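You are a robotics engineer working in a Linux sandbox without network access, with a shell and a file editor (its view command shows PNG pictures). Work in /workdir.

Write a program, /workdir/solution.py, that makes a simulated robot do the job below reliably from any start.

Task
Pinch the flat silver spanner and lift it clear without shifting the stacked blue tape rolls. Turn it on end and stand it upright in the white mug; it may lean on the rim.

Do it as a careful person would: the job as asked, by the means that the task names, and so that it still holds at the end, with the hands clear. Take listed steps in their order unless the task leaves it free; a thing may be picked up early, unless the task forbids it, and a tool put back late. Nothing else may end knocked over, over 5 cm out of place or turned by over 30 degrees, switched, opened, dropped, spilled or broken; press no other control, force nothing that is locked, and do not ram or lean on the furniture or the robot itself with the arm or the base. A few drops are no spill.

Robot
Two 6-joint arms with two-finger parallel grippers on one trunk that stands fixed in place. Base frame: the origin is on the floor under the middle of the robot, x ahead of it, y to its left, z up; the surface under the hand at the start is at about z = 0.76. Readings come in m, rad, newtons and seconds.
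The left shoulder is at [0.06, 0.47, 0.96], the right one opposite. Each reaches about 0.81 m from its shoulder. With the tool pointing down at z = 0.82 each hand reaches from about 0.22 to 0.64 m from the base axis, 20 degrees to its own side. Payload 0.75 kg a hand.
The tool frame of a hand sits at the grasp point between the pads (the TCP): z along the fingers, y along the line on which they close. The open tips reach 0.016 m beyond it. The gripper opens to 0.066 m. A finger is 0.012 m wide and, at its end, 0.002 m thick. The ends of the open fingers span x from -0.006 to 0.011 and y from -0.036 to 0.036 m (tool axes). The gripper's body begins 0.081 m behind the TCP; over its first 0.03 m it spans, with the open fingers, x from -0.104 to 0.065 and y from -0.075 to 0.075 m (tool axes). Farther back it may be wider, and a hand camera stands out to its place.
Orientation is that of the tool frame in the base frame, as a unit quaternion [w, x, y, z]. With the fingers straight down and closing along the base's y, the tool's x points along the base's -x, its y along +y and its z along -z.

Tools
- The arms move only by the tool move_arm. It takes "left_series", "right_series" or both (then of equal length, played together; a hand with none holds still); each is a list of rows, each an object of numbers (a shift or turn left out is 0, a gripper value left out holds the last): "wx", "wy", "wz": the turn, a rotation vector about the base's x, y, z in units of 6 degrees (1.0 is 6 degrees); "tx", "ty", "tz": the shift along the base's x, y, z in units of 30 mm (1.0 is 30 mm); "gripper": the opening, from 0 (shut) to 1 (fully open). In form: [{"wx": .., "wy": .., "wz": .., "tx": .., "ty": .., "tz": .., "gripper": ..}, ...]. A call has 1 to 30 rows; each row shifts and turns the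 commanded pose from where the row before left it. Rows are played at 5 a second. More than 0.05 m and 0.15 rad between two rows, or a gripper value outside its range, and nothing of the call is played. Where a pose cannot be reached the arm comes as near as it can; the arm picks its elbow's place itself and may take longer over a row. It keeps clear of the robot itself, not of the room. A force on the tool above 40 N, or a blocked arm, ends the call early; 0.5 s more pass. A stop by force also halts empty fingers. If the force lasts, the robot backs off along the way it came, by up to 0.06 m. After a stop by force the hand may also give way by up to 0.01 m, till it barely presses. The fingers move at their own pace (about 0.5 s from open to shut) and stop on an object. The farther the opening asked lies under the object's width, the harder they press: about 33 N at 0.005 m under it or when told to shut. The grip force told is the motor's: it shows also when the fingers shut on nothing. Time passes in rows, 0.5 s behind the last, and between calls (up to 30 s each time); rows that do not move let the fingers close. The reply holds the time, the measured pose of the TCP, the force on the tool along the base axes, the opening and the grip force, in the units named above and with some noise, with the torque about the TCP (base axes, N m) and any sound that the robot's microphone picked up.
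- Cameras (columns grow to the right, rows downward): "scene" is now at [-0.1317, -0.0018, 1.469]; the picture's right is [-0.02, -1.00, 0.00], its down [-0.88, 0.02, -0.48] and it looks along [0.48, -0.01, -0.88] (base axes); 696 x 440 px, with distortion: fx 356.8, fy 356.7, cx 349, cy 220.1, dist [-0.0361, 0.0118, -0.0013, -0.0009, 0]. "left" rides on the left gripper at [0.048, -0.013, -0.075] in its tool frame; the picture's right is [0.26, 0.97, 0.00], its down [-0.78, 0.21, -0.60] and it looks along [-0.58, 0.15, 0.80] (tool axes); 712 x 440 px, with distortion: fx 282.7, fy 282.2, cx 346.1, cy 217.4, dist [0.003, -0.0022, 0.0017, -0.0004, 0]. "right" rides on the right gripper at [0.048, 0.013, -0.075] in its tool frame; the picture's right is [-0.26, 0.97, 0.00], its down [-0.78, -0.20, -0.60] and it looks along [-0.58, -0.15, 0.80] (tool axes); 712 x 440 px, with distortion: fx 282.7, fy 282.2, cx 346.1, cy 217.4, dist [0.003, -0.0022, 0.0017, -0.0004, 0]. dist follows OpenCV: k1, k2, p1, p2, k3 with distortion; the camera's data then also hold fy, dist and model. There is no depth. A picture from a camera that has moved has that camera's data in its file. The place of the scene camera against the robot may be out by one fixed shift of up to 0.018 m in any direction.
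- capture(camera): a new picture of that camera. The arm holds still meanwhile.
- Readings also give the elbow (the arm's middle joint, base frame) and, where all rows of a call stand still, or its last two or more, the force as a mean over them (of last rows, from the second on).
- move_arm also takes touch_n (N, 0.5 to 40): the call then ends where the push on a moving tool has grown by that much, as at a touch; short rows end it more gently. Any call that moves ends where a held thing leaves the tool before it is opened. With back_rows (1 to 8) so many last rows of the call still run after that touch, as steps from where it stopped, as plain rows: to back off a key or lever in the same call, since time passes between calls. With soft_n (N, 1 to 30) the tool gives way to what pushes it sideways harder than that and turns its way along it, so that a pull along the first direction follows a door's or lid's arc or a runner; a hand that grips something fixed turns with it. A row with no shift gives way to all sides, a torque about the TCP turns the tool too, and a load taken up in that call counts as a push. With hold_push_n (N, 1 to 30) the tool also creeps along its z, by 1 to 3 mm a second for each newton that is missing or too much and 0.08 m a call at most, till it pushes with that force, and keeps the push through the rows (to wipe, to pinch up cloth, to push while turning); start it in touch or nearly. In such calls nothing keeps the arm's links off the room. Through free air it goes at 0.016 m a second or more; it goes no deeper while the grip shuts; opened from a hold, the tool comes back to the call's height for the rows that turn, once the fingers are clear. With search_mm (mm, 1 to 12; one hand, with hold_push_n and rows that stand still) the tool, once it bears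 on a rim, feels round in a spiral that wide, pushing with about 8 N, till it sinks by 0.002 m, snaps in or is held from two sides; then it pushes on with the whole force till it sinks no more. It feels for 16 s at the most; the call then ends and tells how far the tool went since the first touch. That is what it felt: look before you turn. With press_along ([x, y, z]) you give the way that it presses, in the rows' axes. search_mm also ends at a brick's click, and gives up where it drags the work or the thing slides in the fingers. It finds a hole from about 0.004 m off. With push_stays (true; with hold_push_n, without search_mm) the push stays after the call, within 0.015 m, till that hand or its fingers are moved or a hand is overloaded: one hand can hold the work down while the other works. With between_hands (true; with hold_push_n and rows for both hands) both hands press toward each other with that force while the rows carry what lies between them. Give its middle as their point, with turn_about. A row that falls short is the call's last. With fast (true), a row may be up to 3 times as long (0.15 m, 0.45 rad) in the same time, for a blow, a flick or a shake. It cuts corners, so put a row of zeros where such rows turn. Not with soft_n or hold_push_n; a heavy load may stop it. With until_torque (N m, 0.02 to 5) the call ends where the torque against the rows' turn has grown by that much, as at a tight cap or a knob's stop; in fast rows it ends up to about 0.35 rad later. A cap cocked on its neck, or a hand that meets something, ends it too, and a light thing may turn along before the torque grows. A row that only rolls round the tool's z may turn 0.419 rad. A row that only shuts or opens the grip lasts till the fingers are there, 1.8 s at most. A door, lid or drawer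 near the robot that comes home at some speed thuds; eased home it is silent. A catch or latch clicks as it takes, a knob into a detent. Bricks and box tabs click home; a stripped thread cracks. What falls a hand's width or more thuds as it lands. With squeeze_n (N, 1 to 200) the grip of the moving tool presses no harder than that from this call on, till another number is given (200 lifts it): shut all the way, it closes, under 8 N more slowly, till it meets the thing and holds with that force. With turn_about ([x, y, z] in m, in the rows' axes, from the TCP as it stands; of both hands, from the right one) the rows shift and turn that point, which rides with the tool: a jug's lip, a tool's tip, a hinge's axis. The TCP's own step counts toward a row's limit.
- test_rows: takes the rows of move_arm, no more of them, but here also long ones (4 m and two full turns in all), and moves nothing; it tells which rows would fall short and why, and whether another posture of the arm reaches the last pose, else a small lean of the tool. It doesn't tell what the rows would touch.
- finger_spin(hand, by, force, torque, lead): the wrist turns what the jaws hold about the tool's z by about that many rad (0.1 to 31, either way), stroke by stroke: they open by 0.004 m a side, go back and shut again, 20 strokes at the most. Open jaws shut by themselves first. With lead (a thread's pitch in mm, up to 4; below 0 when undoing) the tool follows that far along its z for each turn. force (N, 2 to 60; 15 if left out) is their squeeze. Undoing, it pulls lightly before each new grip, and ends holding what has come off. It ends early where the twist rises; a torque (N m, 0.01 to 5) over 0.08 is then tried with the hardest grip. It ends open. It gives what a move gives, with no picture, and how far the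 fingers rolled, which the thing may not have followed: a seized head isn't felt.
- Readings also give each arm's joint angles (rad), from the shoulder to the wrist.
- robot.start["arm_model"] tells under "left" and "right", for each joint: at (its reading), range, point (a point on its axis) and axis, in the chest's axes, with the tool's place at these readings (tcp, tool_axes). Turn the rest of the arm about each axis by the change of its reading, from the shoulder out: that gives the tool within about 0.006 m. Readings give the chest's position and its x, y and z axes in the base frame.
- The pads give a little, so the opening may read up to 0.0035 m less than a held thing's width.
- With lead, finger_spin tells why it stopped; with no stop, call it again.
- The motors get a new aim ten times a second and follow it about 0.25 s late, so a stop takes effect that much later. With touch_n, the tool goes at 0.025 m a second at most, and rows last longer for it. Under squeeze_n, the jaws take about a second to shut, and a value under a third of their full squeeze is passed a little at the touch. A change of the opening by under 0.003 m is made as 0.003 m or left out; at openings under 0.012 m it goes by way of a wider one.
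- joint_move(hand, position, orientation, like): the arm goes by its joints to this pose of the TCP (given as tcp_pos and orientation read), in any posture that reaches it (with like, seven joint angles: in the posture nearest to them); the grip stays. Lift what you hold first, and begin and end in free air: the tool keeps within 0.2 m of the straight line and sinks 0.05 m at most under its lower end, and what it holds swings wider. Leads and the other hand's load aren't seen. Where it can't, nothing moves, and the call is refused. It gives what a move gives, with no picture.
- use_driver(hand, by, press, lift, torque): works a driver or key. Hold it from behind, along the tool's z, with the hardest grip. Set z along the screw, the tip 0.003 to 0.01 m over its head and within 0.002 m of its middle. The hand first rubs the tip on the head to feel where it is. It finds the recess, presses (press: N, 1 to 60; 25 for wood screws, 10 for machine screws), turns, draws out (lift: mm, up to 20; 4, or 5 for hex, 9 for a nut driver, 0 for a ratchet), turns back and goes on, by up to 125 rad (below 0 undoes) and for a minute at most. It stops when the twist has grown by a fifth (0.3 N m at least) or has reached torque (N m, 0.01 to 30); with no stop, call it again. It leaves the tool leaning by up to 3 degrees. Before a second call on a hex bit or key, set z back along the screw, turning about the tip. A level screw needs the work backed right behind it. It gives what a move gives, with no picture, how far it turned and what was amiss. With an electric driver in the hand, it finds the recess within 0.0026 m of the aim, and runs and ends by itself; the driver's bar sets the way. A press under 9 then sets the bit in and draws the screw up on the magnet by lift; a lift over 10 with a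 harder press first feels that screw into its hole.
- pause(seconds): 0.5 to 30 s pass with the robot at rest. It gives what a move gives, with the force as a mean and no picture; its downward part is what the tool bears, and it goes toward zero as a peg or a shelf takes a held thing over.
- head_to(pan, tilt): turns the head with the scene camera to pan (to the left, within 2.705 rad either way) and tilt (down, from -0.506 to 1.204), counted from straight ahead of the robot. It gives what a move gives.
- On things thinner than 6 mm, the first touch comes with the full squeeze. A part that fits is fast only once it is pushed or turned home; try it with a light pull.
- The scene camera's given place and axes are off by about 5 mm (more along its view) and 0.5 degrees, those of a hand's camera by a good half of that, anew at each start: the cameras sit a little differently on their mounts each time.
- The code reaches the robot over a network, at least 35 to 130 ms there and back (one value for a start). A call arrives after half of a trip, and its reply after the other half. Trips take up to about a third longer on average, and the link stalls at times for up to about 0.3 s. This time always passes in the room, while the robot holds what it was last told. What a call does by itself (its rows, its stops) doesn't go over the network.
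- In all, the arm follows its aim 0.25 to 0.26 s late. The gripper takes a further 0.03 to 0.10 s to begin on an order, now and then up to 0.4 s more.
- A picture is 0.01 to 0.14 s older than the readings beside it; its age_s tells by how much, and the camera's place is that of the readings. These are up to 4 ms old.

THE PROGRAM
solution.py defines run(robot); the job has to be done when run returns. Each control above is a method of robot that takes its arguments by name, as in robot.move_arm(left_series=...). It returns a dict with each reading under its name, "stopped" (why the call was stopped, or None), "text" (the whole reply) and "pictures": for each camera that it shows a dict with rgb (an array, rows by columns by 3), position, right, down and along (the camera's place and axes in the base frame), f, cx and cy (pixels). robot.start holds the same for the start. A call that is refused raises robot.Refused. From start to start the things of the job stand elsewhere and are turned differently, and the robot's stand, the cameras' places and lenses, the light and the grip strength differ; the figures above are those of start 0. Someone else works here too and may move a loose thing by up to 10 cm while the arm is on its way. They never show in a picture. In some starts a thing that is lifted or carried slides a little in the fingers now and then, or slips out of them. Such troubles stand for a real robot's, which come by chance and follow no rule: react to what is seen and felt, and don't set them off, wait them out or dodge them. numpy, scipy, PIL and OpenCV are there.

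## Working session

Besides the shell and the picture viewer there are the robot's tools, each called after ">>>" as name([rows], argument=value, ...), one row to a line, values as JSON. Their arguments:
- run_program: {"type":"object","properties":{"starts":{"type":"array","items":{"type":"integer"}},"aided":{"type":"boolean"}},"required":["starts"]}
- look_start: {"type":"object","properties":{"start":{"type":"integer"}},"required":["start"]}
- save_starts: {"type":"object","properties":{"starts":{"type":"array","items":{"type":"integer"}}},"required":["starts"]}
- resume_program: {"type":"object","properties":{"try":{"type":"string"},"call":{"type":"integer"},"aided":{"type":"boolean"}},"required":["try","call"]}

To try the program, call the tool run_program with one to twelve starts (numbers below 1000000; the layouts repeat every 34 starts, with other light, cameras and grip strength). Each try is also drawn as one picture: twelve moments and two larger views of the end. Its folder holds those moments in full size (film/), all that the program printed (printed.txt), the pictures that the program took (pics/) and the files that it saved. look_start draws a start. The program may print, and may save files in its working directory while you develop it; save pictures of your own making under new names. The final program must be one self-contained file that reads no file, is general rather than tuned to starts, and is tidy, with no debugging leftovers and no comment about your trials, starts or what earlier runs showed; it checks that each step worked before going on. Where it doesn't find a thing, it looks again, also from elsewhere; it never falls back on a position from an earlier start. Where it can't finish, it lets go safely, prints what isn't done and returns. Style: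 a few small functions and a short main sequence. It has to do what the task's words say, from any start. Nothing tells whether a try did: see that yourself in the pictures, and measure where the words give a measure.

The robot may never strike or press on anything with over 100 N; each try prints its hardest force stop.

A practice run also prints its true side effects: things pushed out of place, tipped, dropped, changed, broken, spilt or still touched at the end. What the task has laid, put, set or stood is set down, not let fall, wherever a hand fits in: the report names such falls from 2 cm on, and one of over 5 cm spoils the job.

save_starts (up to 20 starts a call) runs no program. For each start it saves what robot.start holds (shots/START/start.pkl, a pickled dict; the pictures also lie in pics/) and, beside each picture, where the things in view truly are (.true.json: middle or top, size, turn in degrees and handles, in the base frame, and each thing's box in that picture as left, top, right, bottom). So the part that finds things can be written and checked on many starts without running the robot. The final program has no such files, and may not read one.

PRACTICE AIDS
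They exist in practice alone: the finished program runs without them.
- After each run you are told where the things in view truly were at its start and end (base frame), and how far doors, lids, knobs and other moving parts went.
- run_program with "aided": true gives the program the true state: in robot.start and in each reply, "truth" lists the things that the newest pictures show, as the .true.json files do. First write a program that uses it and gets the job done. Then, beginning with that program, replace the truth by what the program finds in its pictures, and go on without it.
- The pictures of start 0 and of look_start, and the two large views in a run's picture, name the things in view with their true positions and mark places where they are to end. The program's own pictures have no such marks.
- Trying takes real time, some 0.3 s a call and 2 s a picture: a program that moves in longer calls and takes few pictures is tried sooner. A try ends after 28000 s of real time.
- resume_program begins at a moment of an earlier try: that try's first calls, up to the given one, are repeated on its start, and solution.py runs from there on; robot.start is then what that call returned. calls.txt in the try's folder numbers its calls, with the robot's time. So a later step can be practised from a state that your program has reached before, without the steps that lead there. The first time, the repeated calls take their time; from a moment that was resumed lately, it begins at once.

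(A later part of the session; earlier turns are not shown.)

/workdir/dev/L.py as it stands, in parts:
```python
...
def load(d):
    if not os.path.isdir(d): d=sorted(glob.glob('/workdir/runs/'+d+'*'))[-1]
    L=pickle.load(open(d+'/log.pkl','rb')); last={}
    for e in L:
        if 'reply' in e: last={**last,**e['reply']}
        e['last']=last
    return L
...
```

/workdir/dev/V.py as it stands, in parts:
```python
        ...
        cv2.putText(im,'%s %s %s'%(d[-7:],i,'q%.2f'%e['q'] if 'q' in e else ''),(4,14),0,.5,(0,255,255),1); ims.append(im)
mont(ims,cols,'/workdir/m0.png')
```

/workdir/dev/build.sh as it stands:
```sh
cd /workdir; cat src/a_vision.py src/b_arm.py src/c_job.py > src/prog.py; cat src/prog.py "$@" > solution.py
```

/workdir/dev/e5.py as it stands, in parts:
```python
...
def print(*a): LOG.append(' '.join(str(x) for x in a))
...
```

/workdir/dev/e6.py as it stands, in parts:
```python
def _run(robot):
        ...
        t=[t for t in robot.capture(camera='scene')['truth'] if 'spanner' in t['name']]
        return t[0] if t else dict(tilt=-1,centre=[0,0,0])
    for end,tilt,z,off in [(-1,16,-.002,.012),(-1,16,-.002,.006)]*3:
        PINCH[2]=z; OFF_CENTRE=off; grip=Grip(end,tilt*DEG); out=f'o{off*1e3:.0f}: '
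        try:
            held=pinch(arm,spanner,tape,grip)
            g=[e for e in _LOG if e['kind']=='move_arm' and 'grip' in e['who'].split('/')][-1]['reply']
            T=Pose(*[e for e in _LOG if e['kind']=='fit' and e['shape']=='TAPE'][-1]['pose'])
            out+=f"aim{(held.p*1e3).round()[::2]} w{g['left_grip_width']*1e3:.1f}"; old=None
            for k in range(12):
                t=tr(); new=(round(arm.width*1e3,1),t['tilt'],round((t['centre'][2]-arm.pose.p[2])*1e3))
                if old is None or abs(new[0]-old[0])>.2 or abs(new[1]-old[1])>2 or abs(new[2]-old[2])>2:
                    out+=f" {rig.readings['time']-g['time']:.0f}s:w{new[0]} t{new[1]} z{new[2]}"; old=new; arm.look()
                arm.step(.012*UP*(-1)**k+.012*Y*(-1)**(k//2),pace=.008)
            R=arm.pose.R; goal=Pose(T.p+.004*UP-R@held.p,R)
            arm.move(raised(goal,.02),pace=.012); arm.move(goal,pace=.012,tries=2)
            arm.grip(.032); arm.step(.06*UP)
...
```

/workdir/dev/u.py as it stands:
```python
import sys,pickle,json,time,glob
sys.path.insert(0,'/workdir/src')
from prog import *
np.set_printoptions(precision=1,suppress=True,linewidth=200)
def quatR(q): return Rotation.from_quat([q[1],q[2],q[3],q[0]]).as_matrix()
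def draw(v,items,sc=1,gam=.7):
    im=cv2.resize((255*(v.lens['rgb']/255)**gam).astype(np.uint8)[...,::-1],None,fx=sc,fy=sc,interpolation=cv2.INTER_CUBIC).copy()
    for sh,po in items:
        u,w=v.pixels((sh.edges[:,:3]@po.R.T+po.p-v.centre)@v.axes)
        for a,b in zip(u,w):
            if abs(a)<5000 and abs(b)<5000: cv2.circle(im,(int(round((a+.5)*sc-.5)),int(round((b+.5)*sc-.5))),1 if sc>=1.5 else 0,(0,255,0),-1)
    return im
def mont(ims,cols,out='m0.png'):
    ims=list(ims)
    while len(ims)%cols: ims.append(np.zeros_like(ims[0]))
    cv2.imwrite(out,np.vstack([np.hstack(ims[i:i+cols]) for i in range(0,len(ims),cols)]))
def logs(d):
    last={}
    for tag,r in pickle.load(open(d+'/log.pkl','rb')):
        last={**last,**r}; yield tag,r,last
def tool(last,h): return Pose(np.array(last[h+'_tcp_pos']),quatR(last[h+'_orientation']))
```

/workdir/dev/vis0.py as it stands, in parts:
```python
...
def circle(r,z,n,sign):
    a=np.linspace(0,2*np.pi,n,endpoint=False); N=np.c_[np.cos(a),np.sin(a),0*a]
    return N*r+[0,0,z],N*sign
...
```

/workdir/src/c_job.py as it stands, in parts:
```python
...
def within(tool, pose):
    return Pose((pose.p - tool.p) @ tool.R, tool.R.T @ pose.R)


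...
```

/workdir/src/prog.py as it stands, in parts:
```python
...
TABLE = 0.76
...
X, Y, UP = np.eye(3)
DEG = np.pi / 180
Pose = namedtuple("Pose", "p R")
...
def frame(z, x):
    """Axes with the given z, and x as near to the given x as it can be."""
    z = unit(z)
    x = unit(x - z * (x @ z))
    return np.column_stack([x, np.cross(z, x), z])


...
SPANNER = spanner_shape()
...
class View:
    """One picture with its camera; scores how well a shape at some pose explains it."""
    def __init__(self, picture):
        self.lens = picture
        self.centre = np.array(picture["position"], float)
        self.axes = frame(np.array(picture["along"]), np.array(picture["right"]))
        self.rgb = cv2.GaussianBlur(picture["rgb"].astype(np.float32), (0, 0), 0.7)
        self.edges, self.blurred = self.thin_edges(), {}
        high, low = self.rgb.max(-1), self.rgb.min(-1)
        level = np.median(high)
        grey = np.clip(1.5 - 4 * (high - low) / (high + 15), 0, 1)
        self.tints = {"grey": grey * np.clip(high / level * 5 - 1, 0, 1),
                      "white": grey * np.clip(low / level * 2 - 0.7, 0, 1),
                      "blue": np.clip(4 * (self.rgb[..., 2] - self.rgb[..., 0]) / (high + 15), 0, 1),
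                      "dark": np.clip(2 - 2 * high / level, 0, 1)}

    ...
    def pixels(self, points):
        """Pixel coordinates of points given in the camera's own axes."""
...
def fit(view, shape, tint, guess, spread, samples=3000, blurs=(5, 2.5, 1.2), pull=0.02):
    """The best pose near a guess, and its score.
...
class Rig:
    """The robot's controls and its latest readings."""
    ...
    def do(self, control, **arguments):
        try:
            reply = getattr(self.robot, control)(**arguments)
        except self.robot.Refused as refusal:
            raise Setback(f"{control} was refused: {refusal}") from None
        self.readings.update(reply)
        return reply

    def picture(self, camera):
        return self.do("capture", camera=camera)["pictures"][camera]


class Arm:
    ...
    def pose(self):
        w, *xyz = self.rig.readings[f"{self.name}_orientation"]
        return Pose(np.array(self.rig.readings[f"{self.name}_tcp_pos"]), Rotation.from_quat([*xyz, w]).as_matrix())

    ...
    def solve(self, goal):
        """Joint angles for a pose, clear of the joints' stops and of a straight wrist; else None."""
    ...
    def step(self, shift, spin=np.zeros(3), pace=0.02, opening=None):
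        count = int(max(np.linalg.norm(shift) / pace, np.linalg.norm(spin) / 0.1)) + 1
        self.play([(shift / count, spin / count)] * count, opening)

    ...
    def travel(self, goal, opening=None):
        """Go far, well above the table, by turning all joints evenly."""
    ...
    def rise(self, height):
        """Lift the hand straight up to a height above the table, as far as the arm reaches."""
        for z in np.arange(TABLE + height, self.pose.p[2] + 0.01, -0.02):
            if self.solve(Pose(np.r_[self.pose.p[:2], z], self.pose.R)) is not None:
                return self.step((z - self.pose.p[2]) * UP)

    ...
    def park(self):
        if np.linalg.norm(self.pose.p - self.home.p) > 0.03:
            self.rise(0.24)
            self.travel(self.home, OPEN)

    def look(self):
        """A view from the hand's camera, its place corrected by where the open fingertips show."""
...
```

>>> run_program(starts=[5,9,6,8], aided=true)

```text
start 5: the program ran to its end; ended at 291 s after 361 calls; force stops 0; side effects: none; picture: runs/015_start5/film.png
truly, at the start (base frame, m): 14 mm spanner middle [0.38, 0.12, 0.812], turned -90.0 degrees; mug top [0.4, -0.1, 0.767], turned -90.0 degrees; mug middle [0.4, -0.118, 0.807], turned -90.0 degrees; masking tape middle [0.38, 0.12, 0.797], turned -90.0 degrees; masking tape middle [0.38, 0.12, 0.772], turned -90.0 degrees; test box switch middle [0.509, 0.1, 0.812], turned to -12.0 degrees (shut -12.0, open 12.0); black test button middle [0.54, 0.122, 0.812], slid to -0.0 (shut 0.0, open 0.002); red reset button middle [0.54, 0.083, 0.812], slid to -0.0 (shut 0.0, open 0.002); front test outlet middle [0.517, 0.033, 0.801], slid to -0.0 (shut 0.0, open 0.0); power strip cord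 middle [0.568, -0.18, 0.772]; twist tie middle [0.578, -0.187, 0.776]; cross screwdriver middle [0.5, 0.32, 0.775], turned -96.0 degrees; rear test outlet middle [0.571, 0.033, 0.801], slid to -0.0 (shut 0.0, open 0.0); power strip switch middle [0.584, -0.332, 0.8], turned to -12.0 degrees (shut -12.0, open 12.0); steel washer middle [0.58, 0.22, 0.761], turned -33.0 degrees; number 4 strip outlet middle [0.56, -0.368, 0.789], slid to -0.0 (shut 0.0, open 0.0)
truly, at the end (base frame, m): 14 mm spanner middle [0.38, 0.118, 0.812], turned -87.0 degrees; mug top [0.4, -0.1, 0.767], turned -90.0 degrees; masking tape middle [0.379, 0.121, 0.797], turned -91.0 degrees; masking tape middle [0.38, 0.12, 0.772], turned -90.0 degrees; front test outlet middle [0.517, 0.033, 0.801], slid to -0.0 (shut 0.0, open 0.0); rear test outlet middle [0.571, 0.033, 0.801], slid to -0.0 (shut 0.0, open 0.0); mug middle [0.4, -0.118, 0.807], turned -90.0 degrees; steel washer middle [0.58, 0.22, 0.761], turned -33.0 degrees; cross screwdriver middle [0.5, 0.32, 0.775], turned -96.0 degrees; steel nut middle [0.6, 0.29, 0.764], turned -59.0 degrees; steel washer middle [0.635, 0.32, 0.761], turned -81.0 degrees; power strip cord middle [0.568, -0.18, 0.772]; marker pen middle [0.58, 0.45, 0.769], turned -10.0 degrees; number 4 strip outlet middle [0.56, -0.368, 0.789], slid to -0.0 (shut 0.0, open 0.0); number 5 strip outlet middle [0.571, -0.439, 0.789], slid to -0.0 (shut 0.0, open 0.0); power strip switch middle [0.584, -0.332, 0.8], turned to -12.0 degrees (shut -12.0, open 12.0)
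truly, parts that move: test box switch turns from -12 (shut) to 12 (open) degrees: -12 at the start, -12 to -12 on the way, -12 at the end; black test button slides from 0 (shut) to 2 (open) mm: -0 at the start, -0 to -0 on the way, -0 at the end; red reset button slides from 0 (shut) to 2 (open) mm: -0 at the start, -0 to -0 on the way, -0 at the end; front test outlet slides from 0 (shut) to 0 (open) mm: -0 at the start, -0 to -0 on the way, -0 at the end; rear test outlet slides from 0 (shut) to 0 (open) mm: -0 at the start, -0 to -0 on the way, -0 at the end; power strip switch turns from -12 (shut) to 12 (open) degrees: -12 at the start, -12 to -12 on the way, -12 at the end; number 4 strip outlet slides from 0 (shut) to 0 (open) mm: -0 at the start, -0 to -0 on the way, -0 at the end; number 5 strip outlet slides from 0 (shut) to 0 (open) mm: -0 at the start, -0 to -0 on the way, -0 at the end
o12: aim[-9.  0.] w10.7 2s:w12.3 t16 z-5
o6: aim[-4. -3.] w10.4 2s:w9.9 t4 z5
o12: aim[-8.  0.] w10.6 2s:w10.6 t4 z2 7s:w10.4 t8 z2 13s:w10.0 t12 z2 17s:w9.7 t14 z6
o6: aim[-4. -2.] w10.3 2s:w10.3 t4 z2
o12: aim[-9.  0.] w10.6 2s:w10.6 t5 z2
o6: aim[-4. -3.] w10.4 2s:w10.4 t3 z4

start 9: the program ran to its end; ended at 201 s after 238 calls; force stops 0; side effects: none; picture: runs/015_start9/film.png
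truly, at the start (base frame, m): 14 mm spanner middle [0.38, 0.12, 0.812], turned -90.0 degrees; mug top [0.4, -0.1, 0.767], turned -90.0 degrees; masking tape middle [0.38, 0.12, 0.797], turned -90.0 degrees; mug middle [0.4, -0.118, 0.807], turned -90.0 degrees; masking tape middle [0.38, 0.12, 0.772], turned -90.0 degrees; test box switch middle [0.509, 0.1, 0.812], turned to -12.0 degrees (shut -12.0, open 12.0); black test button middle [0.54, 0.122, 0.812], slid to -0.0 (shut 0.0, open 0.002); front test outlet middle [0.517, 0.033, 0.801], slid to -0.0 (shut 0.0, open 0.0); cross screwdriver middle [0.5, 0.32, 0.775], turned -96.0 degrees; rear test outlet middle [0.571, 0.033, 0.801], slid to -0.0 (shut 0.0, open 0.0); steel washer middle [0.58, 0.22, 0.761], turned -33.0 degrees; steel nut middle [0.6, 0.29, 0.764], turned -59.0 degrees; steel nut middle [0.625, 0.25, 0.764], turned -33.0 degrees; power strip cord middle [0.568, -0.18, 0.772]; twist tie middle [0.578, -0.187, 0.776]; steel washer middle [0.635, 0.32, 0.761], turned -81.0 degrees
truly, at the end (base frame, m): 14 mm spanner middle [0.401, 0.113, 0.812], turned -91.0 degrees; mug top [0.4, -0.1, 0.767], turned -90.0 degrees; masking tape middle [0.399, 0.123, 0.797], turned -91.0 degrees; masking tape middle [0.38, 0.12, 0.772], turned -90.0 degrees; test box switch middle [0.509, 0.1, 0.812], turned to -12.0 degrees (shut -12.0, open 12.0); front test outlet middle [0.517, 0.033, 0.801], slid to -0.0 (shut 0.0, open 0.0); rear test outlet middle [0.571, 0.033, 0.801], slid to -0.0 (shut 0.0, open 0.0); mug middle [0.4, -0.118, 0.807], turned -90.0 degrees; steel washer middle [0.58, 0.22, 0.761], turned -33.0 degrees; cross screwdriver middle [0.5, 0.32, 0.775], turned -96.0 degrees; steel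 nut middle [0.625, 0.25, 0.764], turned -33.0 degrees; steel nut middle [0.6, 0.29, 0.764], turned -59.0 degrees; steel washer middle [0.635, 0.32, 0.761], turned -81.0 degrees; power strip cord middle [0.568, -0.18, 0.772]; number 4 strip outlet middle [0.56, -0.368, 0.789], slid to -0.0 (shut 0.0, open 0.0); marker pen middle [0.58, 0.45, 0.769], turned -10.0 degrees
truly, parts that move: test box switch turns from -12 (shut) to 12 (open) degrees: -12 at the start, -12 to -12 on the way, -12 at the end; black test button slides from 0 (shut) to 2 (open) mm: -0 at the start, -0 to -0 on the way, -0 at the end; front test outlet slides from 0 (shut) to 0 (open) mm: -0 at the start, -0 to -0 on the way, -0 at the end; rear test outlet slides from 0 (shut) to 0 (open) mm: -0 at the start, -0 to -0 on the way, -0 at the end; power strip switch turns from -12 (shut) to 12 (open) degrees: -12 at the start, -12 to -12 on the way, -12 at the end; number 4 strip outlet slides from 0 (shut) to 0 (open) mm: -0 at the start, -0 to -0 on the way, -0 at the end; number 1 strip outlet slides from 0 (shut) to 0 (open) mm: -0 at the start, -0 to -0 on the way, -0 at the end; number 5 strip outlet slides from 0 (shut) to 0 (open) mm: -0 at the start, -0 to -0 on the way, -0 at the end
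o12: aim[-9. -0.] w10.9 2s:w13.3 t19 z-2 3s:w12.2 t18 z-2
o6: aim[-2. -1.] w10.7 2s:w12.2 t8 z-3
o12: aim[-9.  1.] w11.1 2s:w11.1 t4 z4 3s:w12.2 t19 z-2
o6: aim[-1.  0.] w11.1 2s:w11.1 t4 z2 3s:w11.6 t24 z-2 5s:w12.2 t23 z-4
o12:  49s the fingers did not get round the spanner
o6:  54s the spanner is not under the hand

start 6: the program ran to its end; ended at 236 s after 311 calls; force stops 0; side effects: none; picture: runs/015_start6/film.png
truly, at the start (base frame, m): 14 mm spanner middle [0.43, 0.17, 0.812], turned -90.0 degrees; mug top [0.45, -0.05, 0.767], turned -90.0 degrees; masking tape middle [0.43, 0.17, 0.797], turned -90.0 degrees; masking tape middle [0.43, 0.17, 0.772], turned -90.0 degrees; mug middle [0.45, -0.068, 0.807], turned -90.0 degrees; test box switch middle [0.559, 0.15, 0.812], turned to -12.0 degrees (shut -12.0, open 12.0); black test button middle [0.59, 0.172, 0.812], slid to -0.0 (shut 0.0, open 0.002); red reset button middle [0.59, 0.133, 0.812], slid to -0.0 (shut 0.0, open 0.002); front test outlet middle [0.567, 0.083, 0.801], slid to -0.0 (shut 0.0, open 0.0); cross screwdriver middle [0.55, 0.37, 0.775], turned -96.0 degrees; rear test outlet middle [0.621, 0.083, 0.801], slid to -0.0 (shut 0.0, open 0.0); steel washer middle [0.63, 0.27, 0.761], turned -33.0 degrees; power strip cord middle [0.618, -0.13, 0.772]; twist tie middle [0.628, -0.137, 0.776]; steel nut middle [0.65, 0.34, 0.764], turned -59.0 degrees; steel nut middle [0.675, 0.3, 0.764], turned -33.0 degrees
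truly, at the end (base frame, m): 14 mm spanner middle [0.429, 0.168, 0.812], turned -87.0 degrees; masking tape middle [0.429, 0.179, 0.797], turned -91.0 degrees; masking tape middle [0.43, 0.17, 0.772], turned -90.0 degrees; front test outlet middle [0.567, 0.083, 0.801], slid to -0.0 (shut 0.0, open 0.0); rear test outlet middle [0.621, 0.083, 0.801], slid to -0.0 (shut 0.0, open 0.0); steel washer middle [0.63, 0.27, 0.761], turned -33.0 degrees; mug middle [0.45, -0.068, 0.807], turned -90.0 degrees; cross screwdriver middle [0.55, 0.37, 0.775], turned -96.0 degrees; steel nut middle [0.65, 0.34, 0.764], turned -59.0 degrees; steel washer middle [0.685, 0.37, 0.761], turned -81.0 degrees; power strip cord middle [0.618, -0.13, 0.772]; marker pen middle [0.63, 0.5, 0.769], turned -10.0 degrees; lid middle [0.85, 0.21, 0.837], turned -90.0 degrees; flashlight middle [0.76, 0.45, 0.782], turned -78.0 degrees; frosted glass jar middle [0.85, 0.21, 0.797], turned -90.0 degrees
truly, parts that move: test box switch turns from -12 (shut) to 12 (open) degrees: -12 at the start, -12 to -12 on the way, -12 at the end; black test button slides from 0 (shut) to 2 (open) mm: -0 at the start, -0 to -0 on the way, -0 at the end; red reset button slides from 0 (shut) to 2 (open) mm: -0 at the start, -0 to -0 on the way, -0 at the end; front test outlet slides from 0 (shut) to 0 (open) mm: -0 at the start, -0 to -0 on the way, -0 at the end; rear test outlet slides from 0 (shut) to 0 (open) mm: -0 at the start, -0 to -0 on the way, -0 at the end; power strip switch turns from -12 (shut) to 12 (open) degrees: -12 at the start, -12 to -12 on the way, -12 at the end; number 4 strip outlet slides from 0 (shut) to 0 (open) mm: -0 at the start, -0 to -0 on the way, -0 at the end
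o12: aim[-8.  2.] w10.7 2s:w10.7 t4 z5
o6: aim[-4.  0.] w11.1 2s:w11.1 t4 z3
o12: aim[-10.   2.] w11.1 2s:w11.1 t5 z4 12s:w11.1 t2 z4
o6: aim[-3.  1.] w11.2 2s:w11.2 t4 z3 3s:w13.3 t31 z-3 4s:w12.2 t22 z-4 10s:w12.1 t26 z-3 14s:w12.1 t22 z-3
o12: aim[-10.   2.] w10.4 2s:w10.4 t5 z6 7s:w9.9 t8 z8
o6: aim[-3. -1.] w10.2 2s:w9.5 t9 z9

start 8: the program ran to its end; ended at 236 s after 295 calls; force stops 0; side effects: none; picture: runs/015_start8/film.png
truly, at the start (base frame, m): 14 mm spanner middle [0.38, 0.12, 0.812], turned -90.0 degrees; masking tape middle [0.38, 0.12, 0.797], turned -90.0 degrees; masking tape middle [0.38, 0.12, 0.772], turned -90.0 degrees; test box switch middle [0.509, 0.1, 0.812], turned to -12.0 degrees (shut -12.0, open 12.0); mug middle [0.4, -0.118, 0.807], turned -90.0 degrees; cross screwdriver middle [0.5, 0.32, 0.775], turned -96.0 degrees; front test outlet middle [0.517, 0.033, 0.801], slid to -0.0 (shut 0.0, open 0.0); steel washer middle [0.58, 0.22, 0.761], turned -33.0 degrees; rear test outlet middle [0.571, 0.033, 0.801], slid to -0.0 (shut 0.0, open 0.0); steel nut middle [0.6, 0.29, 0.764], turned -59.0 degrees; steel nut middle [0.625, 0.25, 0.764], turned -33.0 degrees; steel washer middle [0.635, 0.32, 0.761], turned -81.0 degrees; power strip cord middle [0.568, -0.18, 0.772]; twist tie middle [0.578, -0.187, 0.776]; marker pen middle [0.58, 0.45, 0.769], turned -10.0 degrees; power strip switch middle [0.585, -0.332, 0.8], turned to -12.0 degrees (shut -12.0, open 12.0)
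truly, at the end (base frame, m): 14 mm spanner middle [0.379, 0.116, 0.812], turned -88.0 degrees; mug top [0.4, -0.1, 0.767], turned -90.0 degrees; masking tape middle [0.379, 0.12, 0.797], turned -90.0 degrees; masking tape middle [0.38, 0.12, 0.772], turned -90.0 degrees; test box switch middle [0.509, 0.1, 0.812], turned to -12.0 degrees (shut -12.0, open 12.0); front test outlet middle [0.517, 0.033, 0.801], slid to -0.0 (shut 0.0, open 0.0); rear test outlet middle [0.571, 0.033, 0.801], slid to -0.0 (shut 0.0, open 0.0); mug middle [0.4, -0.118, 0.807], turned -90.0 degrees; steel washer middle [0.58, 0.22, 0.761], turned -33.0 degrees; cross screwdriver middle [0.5, 0.32, 0.775], turned -96.0 degrees; steel nut middle [0.6, 0.29, 0.764], turned -59.0 degrees; steel nut middle [0.625, 0.25, 0.764], turned -33.0 degrees; steel washer middle [0.635, 0.32, 0.761], turned -81.0 degrees; power strip cord middle [0.568, -0.18, 0.772]; marker pen middle [0.58, 0.45, 0.769], turned -10.0 degrees; number 4 strip outlet middle [0.56, -0.368, 0.789], slid to -0.0 (shut 0.0, open 0.0)
truly, parts that move: test box switch turns from -12 (shut) to 12 (open) degrees: -12 at the start, -12 to -12 on the way, -12 at the end; front test outlet slides from 0 (shut) to 0 (open) mm: -0 at the start, -0 to -0 on the way, -0 at the end; rear test outlet slides from 0 (shut) to 0 (open) mm: -0 at the start, -0 to -0 on the way, -0 at the end; power strip switch turns from -12 (shut) to 12 (open) degrees: -12 at the start, -12 to -12 on the way, -12 at the end; number 4 strip outlet slides from 0 (shut) to 0 (open) mm: -0 at the start, -0 to -0 on the way, -0 at the end; number 1 strip outlet slides from 0 (shut) to 0 (open) mm: -0 at the start, -0 to -0 on the way, -0 at the end; number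 5 strip outlet slides from 0 (shut) to 0 (open) mm: -0 at the start, -0 to -0 on the way, -0 at the end; number 6 strip outlet slides from 0 (shut) to 0 (open) mm: -0 at the start, -0 to -0 on the way, -0 at the end
o12: aim[-11.   2.] w10.8 2s:w10.8 t4 z5 7s:w10.8 t1 z5
o6: aim[-4. -1.] w10.3 2s:w10.3 t4 z6
o12:  40s the fingers did not get round the spanner
o6: aim[ 4. -3.] w10.8 2s:w10.8 t2 z3
o12: aim[-8.  2.] w11.5 2s:w11.5 t3 z3
o6: aim[-0. -1.] w11.0 2s:w11.0 t1 z3
```

```bash
cd /workdir/dev && cat > q2.py <<'EOF'
from L import *
ims=[]
for s in ('015_start9','015_start6','015_start5'):
    L=load(s)
    for i,e in enumerate(L):
        if e['kind']=='capture' and e['args']['camera']=='left' and e['last']['left_grip_width']<.02 and abs(e['last']['left_grip_width']-.0108)>.0007:
            T=tool(e['last'],'left'); v=View(e['reply']['pictures']['left'])
            f=[x for x in L[:i] if x['kind']=='fit' and x['shape']=='SPANNER'][-1]; Tf=tool(f['last'],'left')
            v.centre+=T.R@((f['centre']-np.array(f['pic']['position']))@Tf.R)
            ly=within(Tf,Pose(*f['pose'])); flat=np.array([1,0,1]); held=Pose(ly.p*flat,frame(ly.R[:,2]*flat,ly.R[:,0]*flat))
            seen,q=fit(v,SPANNER,None,Pose(T.p+T.R@held.p,T.R@held.R),[0.015,0.002,0.015,0.08,0.8,0.1],10000,pull=0.04)
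            w=within(T,seen); txt='%s %d w%.1f q%.2f t%.0f (%.0f,%.0f)'%(s[-1],i,e['last']['left_grip_width']*1e3,q,np.arcsin(-w.R[2,0])/DEG,w.p[0]*1e3,w.p[2]*1e3)
            im=draw(v,[(SPANNER,seen)],.7)[:,110:420].copy(); cv2.putText(im,txt,(4,14),0,.5,(0,255,255),1); ims.append(im)
mont(ims[:16],4,'/workdir/m0.png'); print(len(ims))
EOF
OMP_NUM_THREADS=1 python3 q2.py; python3 - <<'EOF'
from L import *
L=load('015_start8')
idx=[i for i,e in enumerate(L) if e['kind']=='move_arm' and e['who'].startswith('grip')]
print(idx)
EOF
```

```text
16
[15, 32, 58, 81, 109, 143, 170, 196, 230, 255, 296]
```

View /workdir/m0.png

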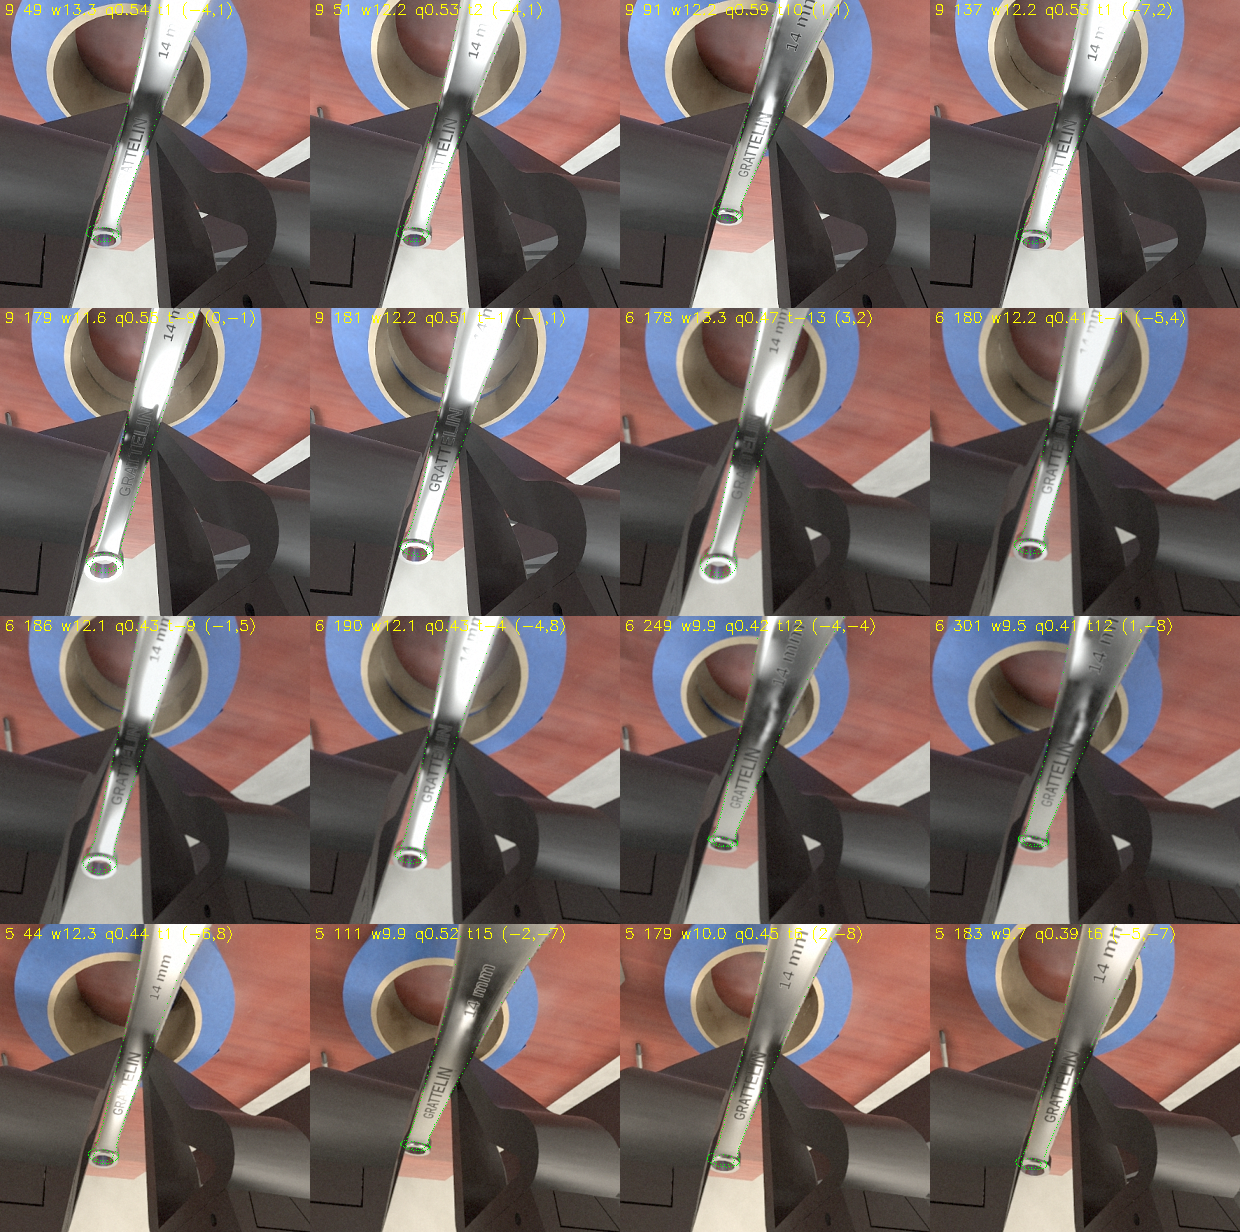

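```bash
cd /workdir/dev && OMP_NUM_THREADS=1 python3 L.py 015_start8 108 143 | cut -c1-110; cd ..; cat > dev/e7.py <<'EOF'

def _run(robot):
    rig = Rig(robot); rig.do("head_to", pan=-0.5, tilt=0.95)
    arm,other = rig.arms[1],rig.arms[0]; arm.park()
    for pitch in (30,20,10,0):
        h=-5*DEG; z=np.array([np.cos(h)*np.cos(pitch*DEG),np.sin(h)*np.cos(pitch*DEG),-np.sin(pitch*DEG)])
        P=Pose(np.array([.47,-.25,.92]),frame(z,UP)); print(pitch,arm.solve(P))
        arm.travel(P,0.012)
        if pitch==10:
            other.travel(Pose(np.array([.36,.08,.90]),frame(np.array([0,-1,-.6]),UP))); other.look(); other.rise(.3)
        out=[]
        for k in range(30):
            b=arm.pose.p[2]; arm.step(-.005*UP); out.append((round((arm.pose.p[2]-TABLE)*1e3),round(rig.readings['right_wrist_force'][2])))
            if k>3 and b-arm.pose.p[2]<.001 and rig.readings['right_wrist_force'][2]>12: break
        print(out[-5:]); rig.picture('scene'); arm.step((.92-arm.pose.p[2])*UP)
EOF
sh dev/build.sh dev/hook.py dev/e7.py
```

```text
108   fit SPANNER q1.06 [374 116 812] tool [33.3 31.3 81.1] axis [ 95   4 -31]
109 90s grip l 3 [407 126 903] w32.0 F [-4  3 -8] 
110 92s move/step l 6 [377 107 862] w32.0 F [ 10 -11   1] 
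111 92s move/step l 1 [374 106 857] w32.0 F [ 5 -7  4] 
112 93s move/step l 1 [371 107 853] w32.0 F [-13  17   0] 
114   fit TAPE q0.86 [377 120 808] tool [-2.2 -7.2 47.2] axis 
115   fit SPANNER q1.03 [376 117 810] tool [ 1.  -6.3 44.2] axis [ 96  -1 -27]
116 95s move/step l 3 [375 107 828] w32.0 F [-4  4  4] 
117 96s move/step l 1 [376 108 827] w32.0 F [-4  4  5] 
119   fit TAPE q0.72 [379 121 808] tool [-8.4 -2.8 21.8] axis 
120   fit SPANNER q1.09 [377 115 810] tool [-3.5 -1.2 18.3] axis [ 96   1 -28]
121 97s move/step l 2 [379 106 811] w32.0 F [ 4 -5  5] 
122 98s move/step l 1 [378 106 809] w32.0 F [-1  2  5] 
124   fit TAPE q0.53 [379 122 808] tool [-15.4   0.1   4.8] axis 
125   fit SPANNER q1.03 [377 118 810] tool [-11.6   1.8   1.7] axis [ 96   0 -27]
126 99s move/step l 1 [377 109 807] w32.0 F [ 3 -2  3] 
127 100s move/step l 1 [376 111 805] w32.0 F [ 6 -7  1] 
129   fit TAPE q0.57 [378 122 808] tool [-11.5  -1.8   0.1] axis 
130   fit SPANNER q1.07 [377 122 810] tool [-12.   -0.2  -1.8] axis [ 96   0 -28]
131 101s move/step l 1 [374 117 802] w32.0 F [ 11 -15  -2] 
132 102s move/step l 1 [375 116 802] w32.0 F [ 11 -14  -6] 
134   fit TAPE q0.59 [378 122 808] tool [-7.5 -2.4 -4.1] axis 
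135   fit SPANNER q1.07 [376 122 810] tool [-8.1 -0.6 -6. ] axis [ 96   0 -29]
136 103s  l 3 [375 116 803] w32.0 F [ 11 -13  -6] 
137 104s  l 3 [374 117 838] w32.0 F [-1  1 -8] 
138 106s travel l 3 [403 128 901] w66.0 F [-2  0 -8] 
140   fit FINGERS q1.12 [400 128 903] tool [ 0.1  3.6 -2. ] axis 
141   fit TAPE q1.22 [374 119 810] tool [33.8 28.2 85.2] axis 
142   fit SPANNER q1.14 [373 115 812] tool [37.1 29.9 82. ] axis [ 95   5 -31]
143 108s grip l 3 [404 129 902] w32.0 F [ 6 -7 -5] 
```

>>> run_program(starts=[0])

```text
start 0: the program ran to its end; ended at 88 s after 91 calls; force stops 0; side effects: none; picture: runs/016_start0/film.png
truly, at the start (base frame, m): 14 mm spanner middle [0.43, 0.12, 0.812], turned -90.0 degrees; mug middle [0.45, -0.118, 0.807], turned -90.0 degrees; masking tape middle [0.43, 0.12, 0.797], turned -90.0 degrees; masking tape middle [0.43, 0.12, 0.772], turned -90.0 degrees; front test outlet middle [0.567, 0.033, 0.801], slid to -0.0 (shut 0.0, open 0.0); test box switch middle [0.559, 0.1, 0.812], turned to -12.0 degrees (shut -12.0, open 12.0); power strip cord middle [0.618, -0.18, 0.772]; twist tie middle [0.628, -0.187, 0.776]; red reset button middle [0.59, 0.083, 0.812], slid to -0.0 (shut 0.0, open 0.002); black test button middle [0.59, 0.122, 0.812], slid to -0.0 (shut 0.0, open 0.002); rear test outlet middle [0.621, 0.033, 0.801], slid to -0.0 (shut 0.0, open 0.0); power strip switch middle [0.634, -0.332, 0.8], turned to -12.0 degrees (shut -12.0, open 12.0); number 4 strip outlet middle [0.61, -0.368, 0.789], slid to -0.0 (shut 0.0, open 0.0)
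truly, at the end (base frame, m): 14 mm spanner middle [0.43, 0.12, 0.812], turned -90.0 degrees; mug top [0.45, -0.1, 0.767], turned -90.0 degrees; mug middle [0.45, -0.118, 0.807], turned -90.0 degrees; power strip cord middle [0.618, -0.18, 0.772]; power strip switch middle [0.634, -0.332, 0.8], turned to -12.0 degrees (shut -12.0, open 12.0); number 4 strip outlet middle [0.61, -0.368, 0.789], slid to -0.0 (shut 0.0, open 0.0); power strip plug middle [0.664, -0.29, 0.776], turned 104.0 degrees; number 1 strip outlet middle [0.668, -0.36, 0.789], slid to -0.0 (shut 0.0, open 0.0); masking tape middle [0.43, 0.12, 0.797], turned -90.0 degrees; number 5 strip outlet middle [0.621, -0.439, 0.789], slid to -0.0 (shut 0.0, open 0.0); masking tape middle [0.43, 0.12, 0.772], turned -90.0 degrees; power strip middle [0.649, -0.432, 0.779], turned -82.0 degrees; number 2 strip outlet middle [0.678, -0.43, 0.789], slid to -0.0 (shut 0.0, open 0.0); test box switch middle [0.559, 0.1, 0.812], turned to -12.0 degrees (shut -12.0, open 12.0); front test outlet middle [0.567, 0.033, 0.801], slid to -0.0 (shut 0.0, open 0.0); number 6 strip outlet middle [0.631, -0.51, 0.789], slid to -0.0 (shut 0.0, open 0.0)
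truly, parts that move: front test outlet slides from 0 (shut) to 0 (open) mm: -0 at the start, -0 to -0 on the way, -0 at the end; test box switch turns from -12 (shut) to 12 (open) degrees: -12 at the start, -12 to -12 on the way, -12 at the end; red reset button slides from 0 (shut) to 2 (open) mm: -0 at the start, -0 to -0 on the way, -0 at the end; black test button slides from 0 (shut) to 2 (open) mm: -0 at the start, -0 to -0 on the way, -0 at the end; rear test outlet slides from 0 (shut) to 0 (open) mm: -0 at the start, -0 to -0 on the way, -0 at the end; power strip switch turns from -12 (shut) to 12 (open) degrees: -12 at the start, -12 to -12 on the way, -12 at the end; number 4 strip outlet slides from 0 (shut) to 0 (open) mm: -0 at the start, -0 to -0 on the way, -0 at the end; number 1 strip outlet slides from 0 (shut) to 0 (open) mm: -0 at the start, -0 to -0 on the way, -0 at the end
30 [ 0.78043568  0.23617308  2.14699824 -1.66620679  0.72615613 -0.91208609]
[(49, 8), (44, 8), (39, 9), (36, 15), (36, 28)]
20 [ 0.81507434  0.30083392  2.20001615 -1.9132897   0.89975261 -0.64322391]
[(81, 8), (77, 9), (72, 9), (67, 9), (66, 23)]
10 [ 0.83726404  0.39176466  2.22620167 -2.06851064  1.10822235 -0.46330146]
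[(103, 9), (97, 8), (93, 8), (90, 16), (91, 27)]
0 [ 0.8449166   0.50163202  2.22370179 -2.16755335  1.32816263 -0.34195289]
[(128, 10), (124, 10), (118, 10), (113, 10), (112, 16)]
```

```bash
cd /workdir/dev && python3 - <<'EOF'
from L import *
L=load('016_start0')
e=[e for e in L if e['kind']=='capture' and e['args']['camera']=='left'][0]
v=View(e['reply']['pictures']['left']); T=tool(e['last'],'right')
im=draw(v,[],2,.5)
for x,z in [(0,0),(0,.016),(-.02,-.04),(-.04,-.06),(-.104,-.081),(-.104,-.111),(0,-.081)]:
    u,w=v.pixels((T.p+T.R@np.array([x,0,z])-v.centre)@v.axes); cv2.circle(im,(int(u*2),int(w*2)),3,(0,255,0),-1); cv2.putText(im,'%d,%d'%(x*1e3,z*1e3),(int(u*2)+4,int(w*2)),0,.45,(0,255,255),1)
cv2.imwrite('/workdir/m0.png',im[0:500,400:1300])
EOF
```

```text
(no output)
```

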